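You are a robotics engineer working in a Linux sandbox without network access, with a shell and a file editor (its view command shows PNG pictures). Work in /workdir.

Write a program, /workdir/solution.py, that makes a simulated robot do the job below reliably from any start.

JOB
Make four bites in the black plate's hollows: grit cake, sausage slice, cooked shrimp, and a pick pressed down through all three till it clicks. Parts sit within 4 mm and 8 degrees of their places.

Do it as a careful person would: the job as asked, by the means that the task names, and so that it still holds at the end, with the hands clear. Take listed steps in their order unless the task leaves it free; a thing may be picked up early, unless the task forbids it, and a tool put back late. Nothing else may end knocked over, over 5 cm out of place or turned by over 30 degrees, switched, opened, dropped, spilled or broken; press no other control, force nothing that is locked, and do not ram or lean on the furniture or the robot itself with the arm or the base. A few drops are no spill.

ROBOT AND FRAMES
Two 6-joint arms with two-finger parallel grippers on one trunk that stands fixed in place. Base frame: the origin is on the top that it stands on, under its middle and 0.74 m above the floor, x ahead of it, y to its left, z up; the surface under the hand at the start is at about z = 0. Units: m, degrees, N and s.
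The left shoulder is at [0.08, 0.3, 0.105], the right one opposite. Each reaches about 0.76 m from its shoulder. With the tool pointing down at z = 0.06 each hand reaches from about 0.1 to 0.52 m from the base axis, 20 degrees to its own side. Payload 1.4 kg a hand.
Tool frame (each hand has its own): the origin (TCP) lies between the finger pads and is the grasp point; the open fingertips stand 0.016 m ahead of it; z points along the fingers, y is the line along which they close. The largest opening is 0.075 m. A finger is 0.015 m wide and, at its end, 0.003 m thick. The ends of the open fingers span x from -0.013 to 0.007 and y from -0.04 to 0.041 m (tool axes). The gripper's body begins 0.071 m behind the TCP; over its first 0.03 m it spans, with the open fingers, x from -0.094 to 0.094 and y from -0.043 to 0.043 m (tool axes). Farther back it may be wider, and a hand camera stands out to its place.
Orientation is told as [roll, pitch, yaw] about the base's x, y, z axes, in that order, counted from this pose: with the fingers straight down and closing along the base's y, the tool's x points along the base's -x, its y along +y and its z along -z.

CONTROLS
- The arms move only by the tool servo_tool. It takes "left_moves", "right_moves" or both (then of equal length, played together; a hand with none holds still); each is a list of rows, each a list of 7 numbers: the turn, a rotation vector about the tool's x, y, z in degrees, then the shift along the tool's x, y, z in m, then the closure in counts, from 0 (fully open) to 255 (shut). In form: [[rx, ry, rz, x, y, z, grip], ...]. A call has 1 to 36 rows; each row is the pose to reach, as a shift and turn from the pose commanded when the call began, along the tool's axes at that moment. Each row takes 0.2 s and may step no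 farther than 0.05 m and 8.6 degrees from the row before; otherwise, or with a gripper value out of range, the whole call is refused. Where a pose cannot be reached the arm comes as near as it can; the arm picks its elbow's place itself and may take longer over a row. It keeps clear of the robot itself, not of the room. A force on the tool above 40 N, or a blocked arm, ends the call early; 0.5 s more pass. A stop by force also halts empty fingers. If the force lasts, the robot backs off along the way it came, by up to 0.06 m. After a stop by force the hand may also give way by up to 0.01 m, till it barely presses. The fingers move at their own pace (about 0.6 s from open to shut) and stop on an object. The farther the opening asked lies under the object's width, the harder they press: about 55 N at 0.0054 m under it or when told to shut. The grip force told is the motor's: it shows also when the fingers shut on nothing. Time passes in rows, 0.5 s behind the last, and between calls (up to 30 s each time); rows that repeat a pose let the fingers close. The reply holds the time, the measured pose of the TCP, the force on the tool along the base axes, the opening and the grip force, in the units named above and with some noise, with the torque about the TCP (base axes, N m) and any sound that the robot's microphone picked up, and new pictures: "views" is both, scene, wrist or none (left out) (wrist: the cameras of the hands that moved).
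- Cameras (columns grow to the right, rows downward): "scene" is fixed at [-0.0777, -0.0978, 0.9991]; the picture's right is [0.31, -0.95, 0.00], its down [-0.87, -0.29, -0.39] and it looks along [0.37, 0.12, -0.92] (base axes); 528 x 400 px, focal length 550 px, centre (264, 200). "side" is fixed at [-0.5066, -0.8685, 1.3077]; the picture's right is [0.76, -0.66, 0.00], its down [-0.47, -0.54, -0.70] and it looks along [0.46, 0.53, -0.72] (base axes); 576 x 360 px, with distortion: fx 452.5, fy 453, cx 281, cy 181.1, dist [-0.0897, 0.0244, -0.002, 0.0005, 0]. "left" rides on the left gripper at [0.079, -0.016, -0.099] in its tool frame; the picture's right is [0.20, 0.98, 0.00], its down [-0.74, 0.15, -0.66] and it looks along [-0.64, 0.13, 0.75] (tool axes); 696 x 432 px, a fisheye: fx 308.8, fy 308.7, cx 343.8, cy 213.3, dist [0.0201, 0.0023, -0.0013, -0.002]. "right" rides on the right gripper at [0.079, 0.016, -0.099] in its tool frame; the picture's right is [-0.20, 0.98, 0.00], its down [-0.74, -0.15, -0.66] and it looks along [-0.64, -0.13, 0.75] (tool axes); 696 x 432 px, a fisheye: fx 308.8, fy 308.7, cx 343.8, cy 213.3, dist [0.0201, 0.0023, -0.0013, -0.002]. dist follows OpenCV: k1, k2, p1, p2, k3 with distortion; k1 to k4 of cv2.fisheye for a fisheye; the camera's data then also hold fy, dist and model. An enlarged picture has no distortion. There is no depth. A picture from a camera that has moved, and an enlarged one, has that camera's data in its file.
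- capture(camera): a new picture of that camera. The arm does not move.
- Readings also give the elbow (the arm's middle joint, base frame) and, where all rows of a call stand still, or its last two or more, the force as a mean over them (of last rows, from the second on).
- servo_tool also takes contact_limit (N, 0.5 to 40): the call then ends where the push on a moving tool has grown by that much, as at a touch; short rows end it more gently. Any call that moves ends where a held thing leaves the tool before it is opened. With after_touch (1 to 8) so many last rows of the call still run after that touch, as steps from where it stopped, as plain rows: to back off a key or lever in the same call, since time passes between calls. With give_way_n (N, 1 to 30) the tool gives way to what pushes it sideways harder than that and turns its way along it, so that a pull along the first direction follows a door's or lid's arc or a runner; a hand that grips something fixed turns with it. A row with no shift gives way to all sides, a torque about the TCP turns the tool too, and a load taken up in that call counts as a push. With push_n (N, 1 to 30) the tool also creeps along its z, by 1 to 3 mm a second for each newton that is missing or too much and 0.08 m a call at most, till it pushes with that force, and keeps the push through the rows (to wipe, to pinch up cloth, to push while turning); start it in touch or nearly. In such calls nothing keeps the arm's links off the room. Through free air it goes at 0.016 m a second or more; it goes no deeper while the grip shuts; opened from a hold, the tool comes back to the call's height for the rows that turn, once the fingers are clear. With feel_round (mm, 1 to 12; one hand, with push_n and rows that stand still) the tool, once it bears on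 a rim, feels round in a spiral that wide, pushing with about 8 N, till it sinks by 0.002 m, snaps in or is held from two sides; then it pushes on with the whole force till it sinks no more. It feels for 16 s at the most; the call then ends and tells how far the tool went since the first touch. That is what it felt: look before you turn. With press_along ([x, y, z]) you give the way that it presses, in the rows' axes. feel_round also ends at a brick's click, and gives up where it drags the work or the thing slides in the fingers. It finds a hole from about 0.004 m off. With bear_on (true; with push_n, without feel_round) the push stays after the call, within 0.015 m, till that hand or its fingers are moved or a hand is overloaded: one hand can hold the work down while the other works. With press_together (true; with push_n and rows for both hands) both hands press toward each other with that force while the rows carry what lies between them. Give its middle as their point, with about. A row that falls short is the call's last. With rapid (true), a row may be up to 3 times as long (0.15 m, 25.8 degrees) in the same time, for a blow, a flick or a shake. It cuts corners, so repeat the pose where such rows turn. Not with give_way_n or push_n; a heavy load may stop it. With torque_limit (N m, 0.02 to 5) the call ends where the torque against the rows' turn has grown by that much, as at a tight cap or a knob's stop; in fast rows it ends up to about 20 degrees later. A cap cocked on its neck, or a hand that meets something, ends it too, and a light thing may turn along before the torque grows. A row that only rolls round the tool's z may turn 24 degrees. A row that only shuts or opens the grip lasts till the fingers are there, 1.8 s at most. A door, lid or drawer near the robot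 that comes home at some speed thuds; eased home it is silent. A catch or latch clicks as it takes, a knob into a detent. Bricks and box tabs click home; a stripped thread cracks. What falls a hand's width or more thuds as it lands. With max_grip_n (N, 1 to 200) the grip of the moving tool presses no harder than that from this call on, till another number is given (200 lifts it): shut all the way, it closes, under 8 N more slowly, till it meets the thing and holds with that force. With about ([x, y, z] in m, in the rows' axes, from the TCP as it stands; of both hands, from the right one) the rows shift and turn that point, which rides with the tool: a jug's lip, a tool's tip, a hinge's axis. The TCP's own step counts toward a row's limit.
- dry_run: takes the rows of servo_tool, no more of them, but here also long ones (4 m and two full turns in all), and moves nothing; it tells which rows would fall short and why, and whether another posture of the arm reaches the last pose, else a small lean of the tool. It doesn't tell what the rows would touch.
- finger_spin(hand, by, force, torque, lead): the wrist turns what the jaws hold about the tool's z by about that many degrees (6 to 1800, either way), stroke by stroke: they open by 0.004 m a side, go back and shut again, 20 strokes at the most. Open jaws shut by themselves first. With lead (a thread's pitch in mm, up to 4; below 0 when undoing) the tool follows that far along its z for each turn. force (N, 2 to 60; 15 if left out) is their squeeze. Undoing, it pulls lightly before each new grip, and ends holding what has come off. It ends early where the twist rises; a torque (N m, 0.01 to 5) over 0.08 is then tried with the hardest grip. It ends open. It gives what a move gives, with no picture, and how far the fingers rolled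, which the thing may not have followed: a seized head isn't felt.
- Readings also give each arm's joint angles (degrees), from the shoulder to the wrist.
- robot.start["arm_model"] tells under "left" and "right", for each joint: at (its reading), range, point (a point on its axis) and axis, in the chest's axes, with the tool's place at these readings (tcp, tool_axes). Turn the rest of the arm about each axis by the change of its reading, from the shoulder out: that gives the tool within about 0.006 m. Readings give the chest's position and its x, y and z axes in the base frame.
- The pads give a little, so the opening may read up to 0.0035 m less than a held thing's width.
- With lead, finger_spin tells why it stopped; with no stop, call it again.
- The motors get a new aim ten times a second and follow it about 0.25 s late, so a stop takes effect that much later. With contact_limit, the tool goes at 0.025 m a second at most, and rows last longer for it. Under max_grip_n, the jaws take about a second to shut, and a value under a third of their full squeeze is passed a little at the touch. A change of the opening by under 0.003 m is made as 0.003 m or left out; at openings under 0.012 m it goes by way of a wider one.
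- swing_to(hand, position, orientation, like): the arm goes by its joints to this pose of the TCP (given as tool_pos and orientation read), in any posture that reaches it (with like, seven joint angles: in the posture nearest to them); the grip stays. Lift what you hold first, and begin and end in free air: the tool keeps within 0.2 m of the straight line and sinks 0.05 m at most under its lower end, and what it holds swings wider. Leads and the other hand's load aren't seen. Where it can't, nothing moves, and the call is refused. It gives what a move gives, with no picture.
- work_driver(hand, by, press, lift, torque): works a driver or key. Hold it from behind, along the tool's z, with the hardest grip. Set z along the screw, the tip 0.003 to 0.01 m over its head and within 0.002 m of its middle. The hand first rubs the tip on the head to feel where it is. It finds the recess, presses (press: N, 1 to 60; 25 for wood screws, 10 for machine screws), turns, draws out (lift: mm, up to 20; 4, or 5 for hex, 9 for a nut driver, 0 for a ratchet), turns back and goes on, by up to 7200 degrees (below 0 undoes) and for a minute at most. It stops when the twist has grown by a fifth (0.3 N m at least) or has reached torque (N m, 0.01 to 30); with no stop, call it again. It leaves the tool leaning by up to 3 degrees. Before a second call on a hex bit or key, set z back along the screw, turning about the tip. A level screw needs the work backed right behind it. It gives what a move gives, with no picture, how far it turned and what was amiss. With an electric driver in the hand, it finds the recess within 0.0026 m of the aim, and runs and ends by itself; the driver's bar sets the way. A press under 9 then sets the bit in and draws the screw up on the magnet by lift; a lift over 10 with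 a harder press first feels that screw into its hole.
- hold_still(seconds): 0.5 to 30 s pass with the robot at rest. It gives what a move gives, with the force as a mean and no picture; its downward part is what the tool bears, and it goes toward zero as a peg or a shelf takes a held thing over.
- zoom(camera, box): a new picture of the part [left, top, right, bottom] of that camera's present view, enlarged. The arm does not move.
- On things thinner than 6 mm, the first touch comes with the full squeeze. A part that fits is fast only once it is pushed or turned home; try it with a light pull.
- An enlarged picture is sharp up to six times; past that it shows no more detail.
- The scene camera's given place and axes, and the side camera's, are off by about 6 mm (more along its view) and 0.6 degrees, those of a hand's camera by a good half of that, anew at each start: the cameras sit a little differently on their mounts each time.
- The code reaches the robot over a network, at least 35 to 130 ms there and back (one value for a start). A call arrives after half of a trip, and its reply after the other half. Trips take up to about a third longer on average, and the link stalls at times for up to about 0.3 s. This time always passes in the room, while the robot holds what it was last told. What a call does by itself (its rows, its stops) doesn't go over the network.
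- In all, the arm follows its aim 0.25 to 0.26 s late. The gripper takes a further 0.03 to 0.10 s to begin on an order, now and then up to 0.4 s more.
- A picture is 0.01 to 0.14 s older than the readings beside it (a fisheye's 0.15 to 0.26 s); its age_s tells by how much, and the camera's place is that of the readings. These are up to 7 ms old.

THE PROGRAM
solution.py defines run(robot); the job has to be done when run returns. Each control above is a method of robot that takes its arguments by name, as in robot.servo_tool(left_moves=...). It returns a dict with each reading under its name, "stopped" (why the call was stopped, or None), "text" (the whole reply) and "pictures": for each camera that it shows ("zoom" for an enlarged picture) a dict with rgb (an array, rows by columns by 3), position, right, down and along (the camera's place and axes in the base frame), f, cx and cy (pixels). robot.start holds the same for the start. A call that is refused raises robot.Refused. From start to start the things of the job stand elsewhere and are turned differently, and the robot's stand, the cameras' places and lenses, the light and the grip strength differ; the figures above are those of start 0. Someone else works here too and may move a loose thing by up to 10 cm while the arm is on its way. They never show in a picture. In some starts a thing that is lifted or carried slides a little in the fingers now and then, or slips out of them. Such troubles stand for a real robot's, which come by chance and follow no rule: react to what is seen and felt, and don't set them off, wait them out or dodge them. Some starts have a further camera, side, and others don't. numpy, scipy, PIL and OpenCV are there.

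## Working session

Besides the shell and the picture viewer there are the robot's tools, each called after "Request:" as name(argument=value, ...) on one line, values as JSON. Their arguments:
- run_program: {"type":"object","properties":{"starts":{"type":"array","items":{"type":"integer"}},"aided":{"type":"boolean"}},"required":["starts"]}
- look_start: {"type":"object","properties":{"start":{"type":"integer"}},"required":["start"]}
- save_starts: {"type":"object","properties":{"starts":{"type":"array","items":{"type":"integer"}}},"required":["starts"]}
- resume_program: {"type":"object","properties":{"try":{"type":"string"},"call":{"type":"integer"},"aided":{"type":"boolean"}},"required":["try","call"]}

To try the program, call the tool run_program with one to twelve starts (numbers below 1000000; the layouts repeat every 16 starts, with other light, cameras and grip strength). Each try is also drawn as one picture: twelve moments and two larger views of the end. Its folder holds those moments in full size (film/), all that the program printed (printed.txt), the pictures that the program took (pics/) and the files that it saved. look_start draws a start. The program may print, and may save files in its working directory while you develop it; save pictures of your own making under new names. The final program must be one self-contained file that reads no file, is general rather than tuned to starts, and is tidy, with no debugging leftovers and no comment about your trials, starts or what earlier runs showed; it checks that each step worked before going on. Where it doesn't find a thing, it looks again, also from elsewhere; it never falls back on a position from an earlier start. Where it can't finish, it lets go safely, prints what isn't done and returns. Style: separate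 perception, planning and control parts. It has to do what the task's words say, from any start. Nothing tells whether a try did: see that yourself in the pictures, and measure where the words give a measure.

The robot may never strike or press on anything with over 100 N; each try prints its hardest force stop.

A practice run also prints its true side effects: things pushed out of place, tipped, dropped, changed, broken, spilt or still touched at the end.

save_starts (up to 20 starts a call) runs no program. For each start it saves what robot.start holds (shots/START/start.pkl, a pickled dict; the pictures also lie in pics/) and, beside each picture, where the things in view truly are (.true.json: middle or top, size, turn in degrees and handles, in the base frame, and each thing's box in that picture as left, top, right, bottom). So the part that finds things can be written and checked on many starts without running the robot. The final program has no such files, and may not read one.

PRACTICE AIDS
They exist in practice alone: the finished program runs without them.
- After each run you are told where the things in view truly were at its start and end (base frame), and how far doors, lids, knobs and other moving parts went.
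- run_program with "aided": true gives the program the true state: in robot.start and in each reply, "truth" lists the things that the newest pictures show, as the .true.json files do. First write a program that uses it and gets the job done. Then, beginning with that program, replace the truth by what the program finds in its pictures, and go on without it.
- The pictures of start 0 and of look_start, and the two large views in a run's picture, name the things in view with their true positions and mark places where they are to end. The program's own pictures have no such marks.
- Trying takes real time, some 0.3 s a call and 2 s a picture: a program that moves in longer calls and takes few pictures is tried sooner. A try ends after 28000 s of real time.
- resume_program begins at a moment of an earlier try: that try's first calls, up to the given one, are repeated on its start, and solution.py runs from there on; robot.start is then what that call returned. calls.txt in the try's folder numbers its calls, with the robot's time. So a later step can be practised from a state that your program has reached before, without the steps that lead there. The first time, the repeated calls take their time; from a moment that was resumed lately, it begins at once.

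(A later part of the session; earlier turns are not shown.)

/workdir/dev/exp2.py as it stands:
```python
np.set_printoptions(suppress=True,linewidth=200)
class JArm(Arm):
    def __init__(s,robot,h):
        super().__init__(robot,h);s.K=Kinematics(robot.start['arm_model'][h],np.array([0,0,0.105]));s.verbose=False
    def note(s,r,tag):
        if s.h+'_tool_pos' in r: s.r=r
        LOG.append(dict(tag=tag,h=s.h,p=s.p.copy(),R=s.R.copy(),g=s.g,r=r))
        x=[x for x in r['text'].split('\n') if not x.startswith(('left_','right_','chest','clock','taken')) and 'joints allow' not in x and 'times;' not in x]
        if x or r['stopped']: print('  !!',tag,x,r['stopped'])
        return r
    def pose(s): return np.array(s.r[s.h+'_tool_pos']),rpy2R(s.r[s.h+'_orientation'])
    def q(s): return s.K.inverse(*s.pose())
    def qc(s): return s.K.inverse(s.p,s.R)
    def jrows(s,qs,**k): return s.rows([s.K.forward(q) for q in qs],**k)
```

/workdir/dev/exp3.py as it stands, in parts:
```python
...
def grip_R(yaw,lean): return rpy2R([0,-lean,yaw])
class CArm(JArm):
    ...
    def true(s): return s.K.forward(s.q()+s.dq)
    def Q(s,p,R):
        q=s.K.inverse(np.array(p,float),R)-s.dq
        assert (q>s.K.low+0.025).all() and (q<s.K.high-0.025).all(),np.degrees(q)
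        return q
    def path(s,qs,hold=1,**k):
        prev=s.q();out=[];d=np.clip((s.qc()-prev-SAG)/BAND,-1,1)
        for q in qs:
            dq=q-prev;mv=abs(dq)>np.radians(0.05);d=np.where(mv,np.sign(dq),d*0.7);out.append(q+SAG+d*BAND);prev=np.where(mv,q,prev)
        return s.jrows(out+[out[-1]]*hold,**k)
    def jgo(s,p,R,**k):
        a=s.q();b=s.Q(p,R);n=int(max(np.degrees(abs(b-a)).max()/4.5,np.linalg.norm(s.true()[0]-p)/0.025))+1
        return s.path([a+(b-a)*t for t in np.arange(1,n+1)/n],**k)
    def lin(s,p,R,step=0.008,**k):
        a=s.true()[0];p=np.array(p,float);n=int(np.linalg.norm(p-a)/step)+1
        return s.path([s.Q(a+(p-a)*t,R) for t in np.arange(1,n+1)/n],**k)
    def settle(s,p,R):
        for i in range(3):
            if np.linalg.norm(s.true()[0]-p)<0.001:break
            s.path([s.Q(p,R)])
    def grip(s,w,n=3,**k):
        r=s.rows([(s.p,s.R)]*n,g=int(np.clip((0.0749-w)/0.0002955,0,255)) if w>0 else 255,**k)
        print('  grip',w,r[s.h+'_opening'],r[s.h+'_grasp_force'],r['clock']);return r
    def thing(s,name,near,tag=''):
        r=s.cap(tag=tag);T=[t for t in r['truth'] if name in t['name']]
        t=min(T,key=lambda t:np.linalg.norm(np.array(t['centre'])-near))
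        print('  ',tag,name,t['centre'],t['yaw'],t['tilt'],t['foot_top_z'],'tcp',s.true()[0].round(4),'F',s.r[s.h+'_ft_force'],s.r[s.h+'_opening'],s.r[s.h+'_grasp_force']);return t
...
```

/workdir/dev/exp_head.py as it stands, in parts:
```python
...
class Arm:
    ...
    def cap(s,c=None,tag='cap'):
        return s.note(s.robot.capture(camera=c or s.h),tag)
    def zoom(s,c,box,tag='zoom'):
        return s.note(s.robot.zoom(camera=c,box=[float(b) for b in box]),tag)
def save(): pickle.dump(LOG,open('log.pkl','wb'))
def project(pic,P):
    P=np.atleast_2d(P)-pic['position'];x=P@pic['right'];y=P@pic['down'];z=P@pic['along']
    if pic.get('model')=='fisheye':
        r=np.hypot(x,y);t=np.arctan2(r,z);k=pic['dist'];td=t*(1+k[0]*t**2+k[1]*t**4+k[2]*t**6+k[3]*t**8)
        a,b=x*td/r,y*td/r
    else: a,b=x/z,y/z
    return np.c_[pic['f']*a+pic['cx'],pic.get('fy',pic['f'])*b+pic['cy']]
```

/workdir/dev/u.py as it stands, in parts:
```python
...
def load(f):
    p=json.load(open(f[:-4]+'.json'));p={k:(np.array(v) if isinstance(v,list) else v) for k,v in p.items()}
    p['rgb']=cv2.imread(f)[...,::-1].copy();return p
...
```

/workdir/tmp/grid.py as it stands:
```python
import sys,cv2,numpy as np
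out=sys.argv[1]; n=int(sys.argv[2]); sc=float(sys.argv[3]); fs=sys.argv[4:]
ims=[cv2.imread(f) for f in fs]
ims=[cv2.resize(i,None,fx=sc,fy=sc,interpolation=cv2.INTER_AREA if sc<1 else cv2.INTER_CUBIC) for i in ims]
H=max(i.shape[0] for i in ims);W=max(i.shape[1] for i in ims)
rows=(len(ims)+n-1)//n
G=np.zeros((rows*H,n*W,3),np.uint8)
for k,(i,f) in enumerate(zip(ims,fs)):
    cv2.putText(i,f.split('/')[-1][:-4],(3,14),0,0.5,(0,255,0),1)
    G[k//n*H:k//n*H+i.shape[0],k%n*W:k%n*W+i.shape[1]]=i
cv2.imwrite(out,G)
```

View /workdir/tmp/a.png

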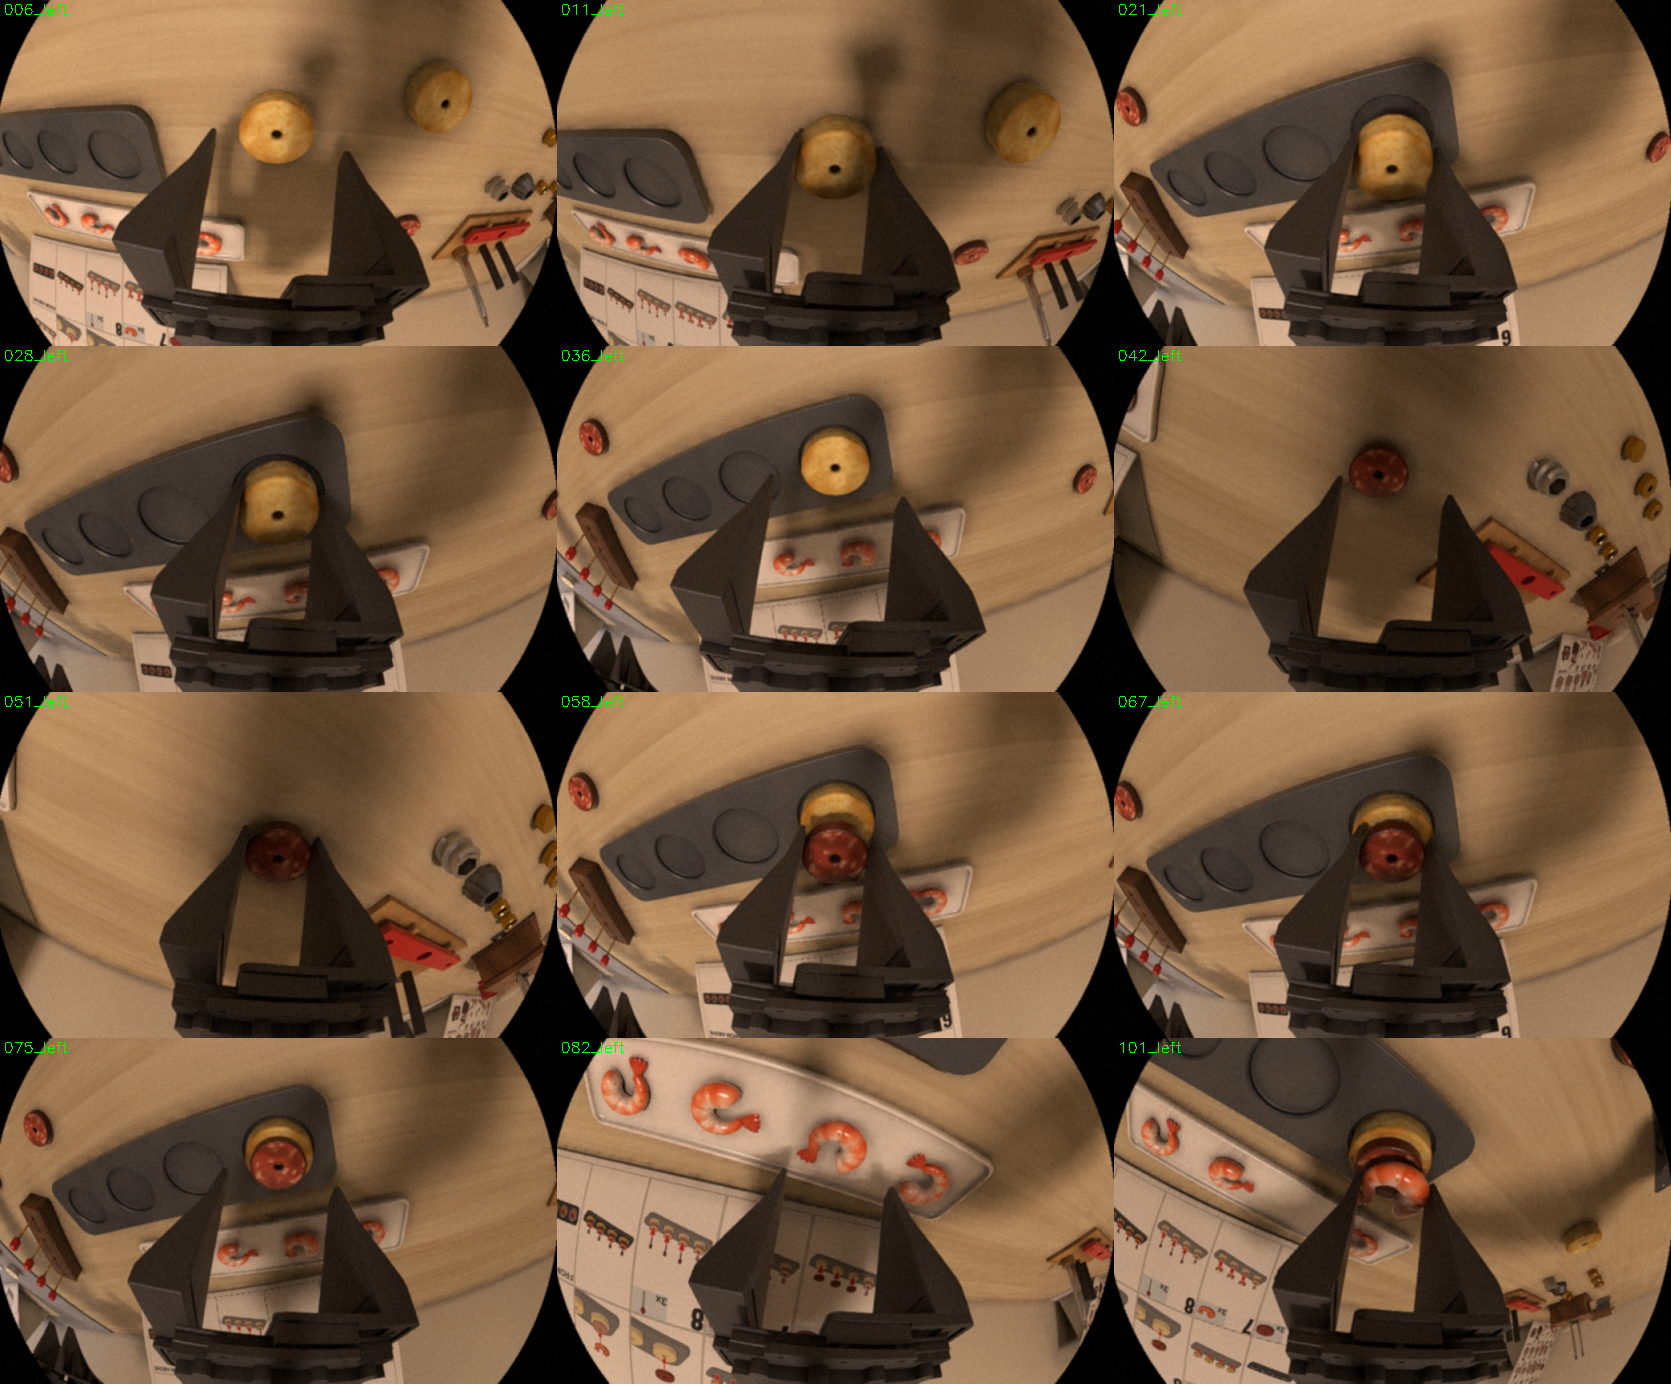

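```bash
cd /workdir; R=runs/007_start0/pics; python3 tmp/grid.py tmp/a.png 3 0.8 $R/029_zoom.png $R/068_zoom.png $R/102_zoom.png $R/112_zoom.png $R/119_right.png $R/120_zoom.png
```

```text
(no output)
```

View /workdir/tmp/a.png

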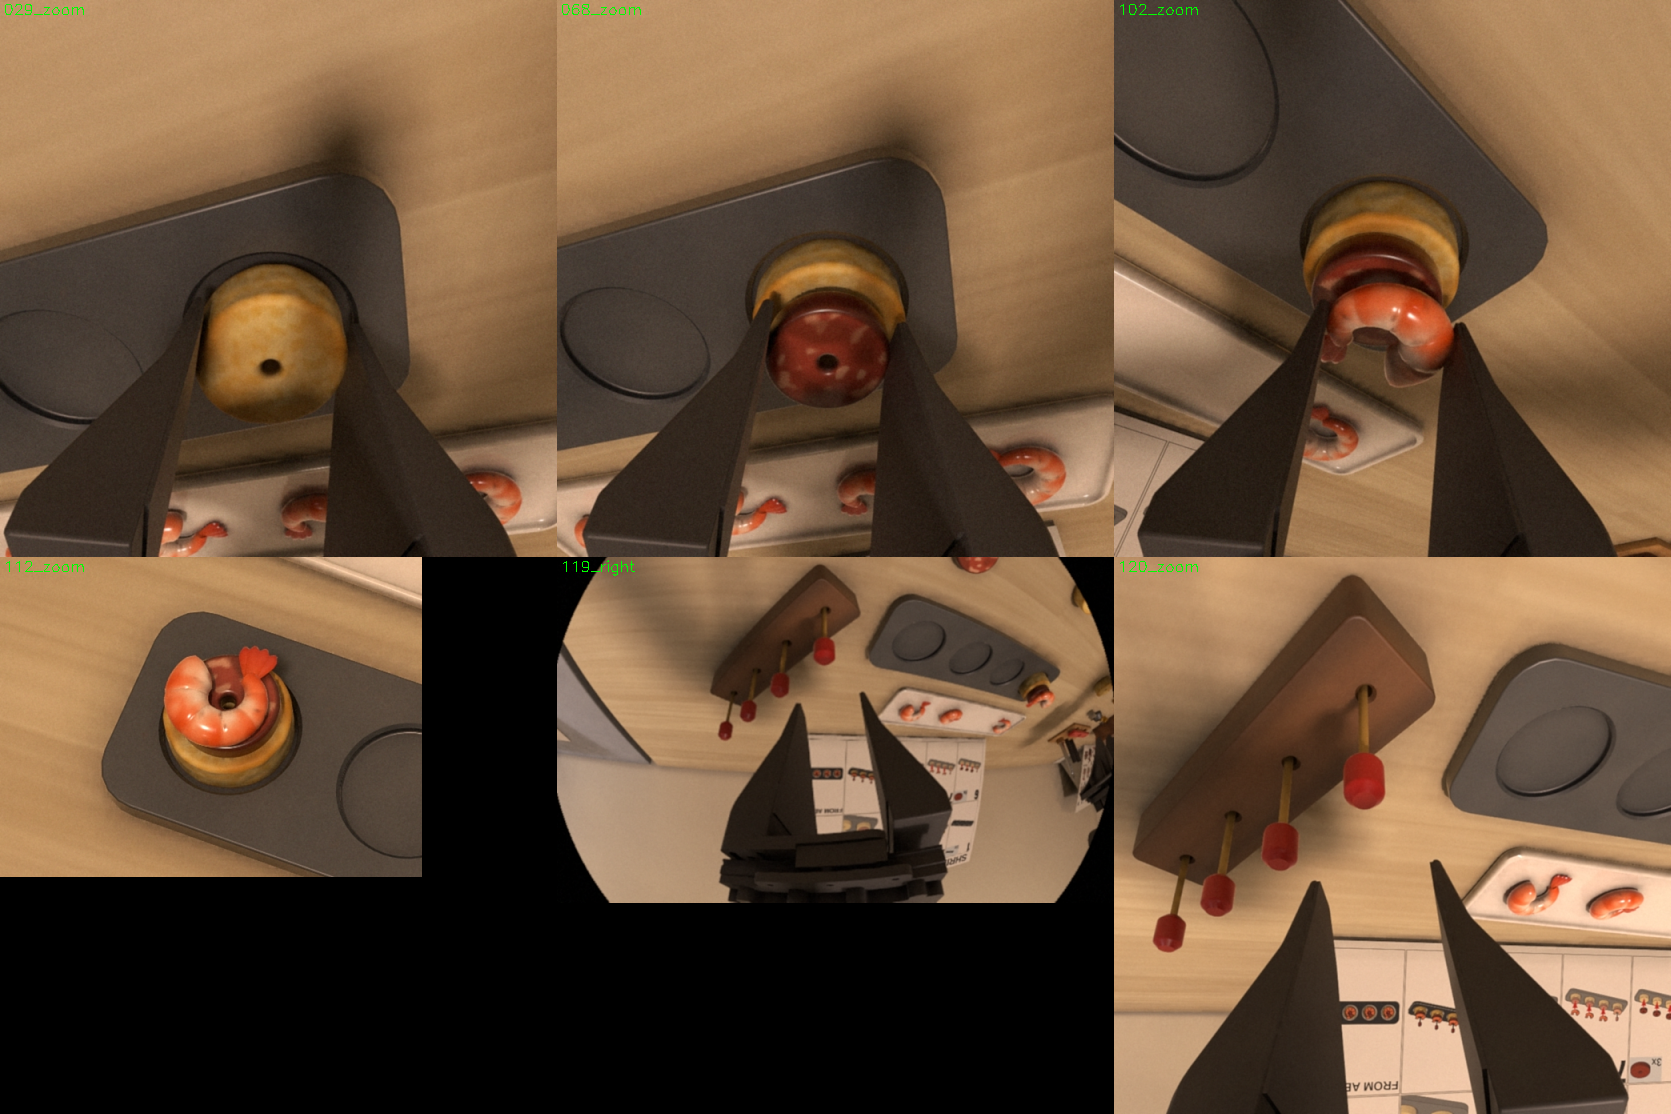

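```bash
cd /workdir; tail -4 runs/007_start0/calls.txt; cat dev/exp_head.py dev/kin.py dev/exp2.py dev/exp3.py > solution.py; cat >> solution.py <<'E'
def run(robot):
  try:
    print(robot.start.keys())
    if 'arm_model' not in robot.start: robot.start['arm_model']=pickle.load(open('/workdir/shots/0/start.pkl','rb'))['arm_model']
    A=CArm(robot,'right');A.g=140
    H=np.array([0.2797,0.128,0])
    R=grip_R(25,20);src=np.array([0.245,-0.213,0.079])
    A.lin(src,R);A.settle(src,R);A.thing('pick',src,'down');A.zoom('right',[200,20,500,320])
    A.grip(0,n=7,max_grip_n=30);A.thing('pick',src,'shut')
    A.lin(src+[0,0,0.06],R,0.008);A.thing('pick',src+[0,0,0.03],'lifted');A.zoom('right',[200,20,500,320])
    R=grip_R(62,20)
    A.jgo(H+[0,0,0.138],R);t=A.thing('pick',H+[0,0,.1],'over');A.zoom('right',[200,20,500,320])
    for hv in(0.058,0.045,0.040):
        p=A.true()[0]+H+[0,0,0.039+hv]-t['centre'];A.lin(p,R);A.settle(p,R);t=A.thing('pick',A.true()[0],'hover');A.zoom('right',[200,20,500,320])
    p=A.true()[0]+H+[0,0,0.039+hv]-t['centre']
    for k in range(1,20):
        r=A.path([A.Q(p-[0,0,0.003*k],R)],hold=2);print(k,r['right_mean force'] if 'right_mean force' in r else '');t=A.thing('pick',H+[0,0,.05],'in')
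        if 'click' in r['text'] or r['right_ft_force'][2]>22:print(r['text']);break
    A.grip(0.035,n=3);A.thing('pick',H+[0,0,.05],'open')
    A.lin(H+[0,0,0.135],R);A.thing('pick',H+[0,0,.05],'after');A.zoom('right',[200,20,500,320])
    print([t for t in A.cap('scene')['truth'] if abs(t['centre'][1]-.128)<.02])
    A.jgo([0.3,-0.12,0.14],grip_R(30,30))
    pic=A.cap()['pictures']['right']
    A.jgo([0.44,-0.13,0.11],grip_R(10,55))
    pic=A.cap()['pictures']['right']
    u=project(pic,[0.52,-0.135,0.075])[0];A.zoom('right',[u[0]-90,max(u[1]-90,0),u[0]+90,max(u[1]-90,0)+180])
  finally: save()
E
```

```text
100 101.7 s servo_tool
101 102.7 s servo_tool
102 102.8 s capture
103 102.8 s zoom
```

Request:
resume_program(try="runs/007_start0", call=101, aided=true)

```text
start 0: the program ran to its end; ended at 164 s after 79 calls; force stops 0; side effects: none; picture: runs/008_start0/film.png
truly, at the start (base frame, m): long stoneware plate middle [0.274, 0.011, 0.006], turned -92.0 degrees; grit cake middle [0.212, 0.391, 0.01], turned 170.0 degrees; sausage slice middle [0.097, 0.176, 0.005], turned -150.0 degrees; cooked shrimp middle [0.407, 0.193, 0.011], turned -83.0 degrees; grit cake middle [0.114, 0.072, 0.01], turned 99.0 degrees; sausage slice middle [0.378, 0.432, 0.005], turned -38.0 degrees; cooked shrimp middle [0.404, 0.115, 0.011], turned 7.0 degrees; grit cake middle [0.249, 0.272, 0.01], turned -54.0 degrees; sausage slice middle [0.161, -0.103, 0.005], turned -109.0 degrees; cooked shrimp middle [0.399, 0.039, 0.011], turned 122.0 degrees; grit cake middle [-0.003, 0.154, 0.01], turned -169.0 degrees; sausage slice middle [0.157, -0.295, 0.005], turned -13.0 degrees; cooked shrimp middle [0.393, -0.04, 0.011], turned -163.0 degrees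; bamboo pick middle [0.245, -0.213, 0.044], turned -123.0 degrees; bamboo pick middle [0.283, -0.238, 0.044], turned -123.0 degrees; bamboo pick middle [0.322, -0.263, 0.044], turned -123.0 degrees
truly, at the end (base frame, m): long stoneware plate middle [0.274, 0.011, 0.006], turned -92.0 degrees; grit cake middle [0.212, 0.391, 0.01], turned 170.0 degrees; sausage slice middle [0.097, 0.176, 0.005], turned -150.0 degrees; cooked shrimp middle [0.407, 0.193, 0.011], turned -83.0 degrees; grit cake middle [0.114, 0.072, 0.01], turned 99.0 degrees; sausage slice middle [0.281, 0.131, 0.032], turned -88.0 degrees; cooked shrimp middle [0.28, 0.132, 0.044], turned 29.0 degrees; grit cake middle [0.28, 0.128, 0.017], turned -74.0 degrees; sausage slice middle [0.161, -0.103, 0.005], turned -109.0 degrees; cooked shrimp middle [0.399, 0.039, 0.011], turned 122.0 degrees; grit cake middle [-0.003, 0.154, 0.01], turned -169.0 degrees; sausage slice middle [0.157, -0.295, 0.005], turned -13.0 degrees; cooked shrimp middle [0.393, -0.04, 0.011], turned -163.0 degrees; bamboo pick middle [0.283, 0.135, 0.049], turned -73.0 degrees; bamboo pick middle [0.283, -0.239, 0.044], turned -123.0 degrees; bamboo pick middle [0.322, -0.264, 0.044], turned -123.0 degrees
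] tcp [0.2788 0.1332 0.0953] F [2.5, 5.9, 1.2] 0.0125 27.6
8 [2.3, 6.34, 1.98]
   in pick [0.28, 0.128, 0.054] -84.0 2 [0.014, 0.093] tcp [0.2814 0.1317 0.0907] F [2.9, 5.7, 1.6] 0.0125 28.0
9 [2.24, 3.76, 0.96]
   in pick [0.28, 0.129, 0.051] -83.0 1 [0.012, 0.091] tcp [0.2786 0.1334 0.0889] F [3.6, 3.9, 2.2] 0.0125 27.4
10 [4.0, 9.44, 4.4]
   in pick [0.28, 0.129, 0.051] -83.0 1 [0.012, 0.09] tcp [0.2809 0.1324 0.0885] F [2.1, 6.2, 3.2] 0.0125 27.1
11 [1.56, 1.82, 2.43]
   in pick [0.28, 0.129, 0.051] -83.0 0 [0.012, 0.09] tcp [0.2786 0.1329 0.0883] F [1.1, -0.2, 1.9] 0.0125 27.3
12 [-0.47, 1.03, 5.03]
   in pick [0.28, 0.129, 0.051] -82.0 1 [0.012, 0.09] tcp [0.2812 0.133  0.0875] F [-2.4, -2.9, 1.7] 0.0125 27.5
13 [2.19, 4.5, 6.66]
   in pick [0.28, 0.13, 0.051] -81.0 2 [0.012, 0.09] tcp [0.2799 0.135  0.0874] F [0.7, 3.6, 5.9] 0.0125 27.4
14 [0.43, 1.93, 6.1]
   in pick [0.281, 0.132, 0.05] -77.0 6 [0.011, 0.09] tcp [0.2837 0.1378 0.0862] F [0.1, 0.7, 5.3] 0.0125 27.0
15 [2.27, 3.84, 7.85]
   in pick [0.282, 0.132, 0.05] -76.0 7 [0.01, 0.09] tcp [0.2822 0.1395 0.086 ] F [1.9, 3.5, 6.5] 0.0125 26.6
16 [1.6, 4.91, 8.16]
   in pick [0.282, 0.133, 0.05] -74.0 9 [0.009, 0.09] tcp [0.2848 0.1399 0.0845] F [0.2, 2.8, 6.4] 0.0125 26.5
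17 [0.83, 1.47, 6.94]
   in pick [0.283, 0.134, 0.049] -74.0 11 [0.009, 0.089] tcp [0.2837 0.1422 0.0841] F [2.5, 3.0, 7.9] 0.0125 26.5
18 [3.37, 7.4, 9.55]
   in pick [0.283, 0.134, 0.049] -73.0 13 [0.009, 0.089] tcp [0.2864 0.1423 0.0837] F [2.8, 5.8, 9.5] 0.0125 26.6
19 [1.97, 3.39, 10.19]
   in pick [0.283, 0.135, 0.049] -72.0 15 [0.009, 0.089] tcp [0.2853 0.1451 0.0829] F [1.7, 3.9, 9.5] 0.0125 26.8
  grip 0.035 0.0356 0.0 153.8
   open pick [0.283, 0.135, 0.049] -73.0 14 [0.009, 0.089] tcp [0.2814 0.1382 0.0649] F [-0.7, -1.7, 1.1] 0.0356 0.0
   after pick [0.283, 0.135, 0.049] -73.0 14 [0.009, 0.089] tcp [0.2792 0.1268 0.1354] F [-3.4, -7.3, -2.7] 0.0356 0.1
[{'name': 'sausage slice', 'centre': [0.281, 0.131, 0.032], 'size': [0.042, 0.04, 0.01], 'yaw': -88.0, 'tilt': 0, 'foot_top_z': [0.027, 0.037]}, {'name': 'cooked shrimp', 'centre': [0.28, 0.132, 0.044], 'size': [0.043, 0.047, 0.015], 'yaw': 29.0, 'tilt': 0, 'foot_top_z': [0.037, 0.052]}, {'name': 'grit cake', 'centre': [0.28, 0.128, 0.017], 'size': [0.052, 0.052, 0.02], 'yaw': -74.0, 'tilt': 0, 'foot_top_z': [0.007, 0.027]}, {'name': 'bamboo pick', 'centre': [0.283, 0.135, 0.049], 'size': [0.014, 0.014, 0.078], 'yaw': -73.0, 'tilt': 14, 'foot_top_z': [0.009, 0.089]}]
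```

```bash
cd /workdir; R=runs/008_start0; head -24 $R/printed.txt | cut -c1-200;  F=($(ls $R/pics/*zoom.png)); python3 tmp/grid.py tmp/a.png 4 0.6 ${F[@]}
```

```text
dict_keys(['stopped', 'text', 'clock', 'left_tool_pos', 'left_orientation', 'left_ft_force', 'left_mean force', 'left_wrist_torque', 'left_opening', 'left_grasp_force', 'left_joint angles', 'left_elbo
   down pick [0.245, -0.213, 0.044] -123.0 3 [0.005, 0.083] tcp [ 0.245  -0.2126  0.0793] F [0.7, 1.4, 3.2] 0.0333 0.0
  grip 0 0.0125 27.5 108.4
   shut pick [0.244, -0.212, 0.044] -122.0 1 [0.005, 0.083] tcp [ 0.2447 -0.2119  0.0787] F [-0.1, 0.2, 1.7] 0.0125 27.5
   lifted pick [0.242, -0.215, 0.103] -122.0 1 [0.064, 0.142] tcp [ 0.2444 -0.214   0.1382] F [-2.5, 0.6, -2.2] 0.0125 27.8
   over pick [0.278, 0.122, 0.104] -85.0 1 [0.065, 0.143] tcp [0.278  0.1273 0.1404] F [-3.6, -9.8, -5.1] 0.0125 27.7
   hover pick [0.277, 0.128, 0.093] -84.0 2 [0.054, 0.133] tcp [0.2795 0.1319 0.1302] F [-5.3, -9.6, -5.1] 0.0125 27.3
   hover pick [0.281, 0.126, 0.085] -85.0 2 [0.045, 0.124] tcp [0.2808 0.1315 0.122 ] F [1.8, 2.1, 0.8] 0.0125 28.2
   hover pick [0.28, 0.13, 0.079] -85.0 1 [0.04, 0.119] tcp [0.2808 0.1344 0.1163] F [0.8, 1.1, 0.8] 0.0125 27.4
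1 [3.2, 6.63, 2.84]
   in pick [0.279, 0.128, 0.076] -85.0 2 [0.037, 0.115] tcp [0.281  0.1322 0.1134] F [2.4, 5.3, 2.5] 0.0125 27.4
2 [5.38, 10.81, 3.96]
   in pick [0.279, 0.127, 0.07] -84.0 2 [0.03, 0.109] tcp [0.2802 0.1318 0.1071] F [4.2, 9.1, 2.7] 0.0125 27.8
3 [4.39, 8.97, 3.11]
   in pick [0.278, 0.128, 0.067] -85.0 2 [0.028, 0.106] tcp [0.2792 0.1321 0.1045] F [3.5, 7.8, 2.4] 0.0125 27.8
4 [3.75, 7.92, 3.18]
   in pick [0.279, 0.128, 0.066] -84.0 2 [0.027, 0.105] tcp [0.2809 0.1314 0.1031] F [2.5, 7.2, 2.6] 0.0125 27.9
5 [3.06, 6.07, 2.77]
   in pick [0.279, 0.128, 0.064] -84.0 2 [0.025, 0.104] tcp [0.2788 0.133  0.1017] F [2.2, 5.2, 1.7] 0.0125 27.3
6 [2.79, 6.07, 2.14]
   in pick [0.279, 0.128, 0.061] -84.0 2 [0.021, 0.1] tcp [0.2811 0.1316 0.0982] F [2.8, 5.9, 1.4] 0.0125 27.4
7 [3.16, 6.51, 2.41]
   in pick [0.279, 0.128, 0.058] -84.0 2 [0.019, 0.097] tcp [0.2788 0.1332 0.0953] F [2.5, 5.9, 1.2] 0.0125 27.6
8 [2.3, 6.34, 1.98]
```

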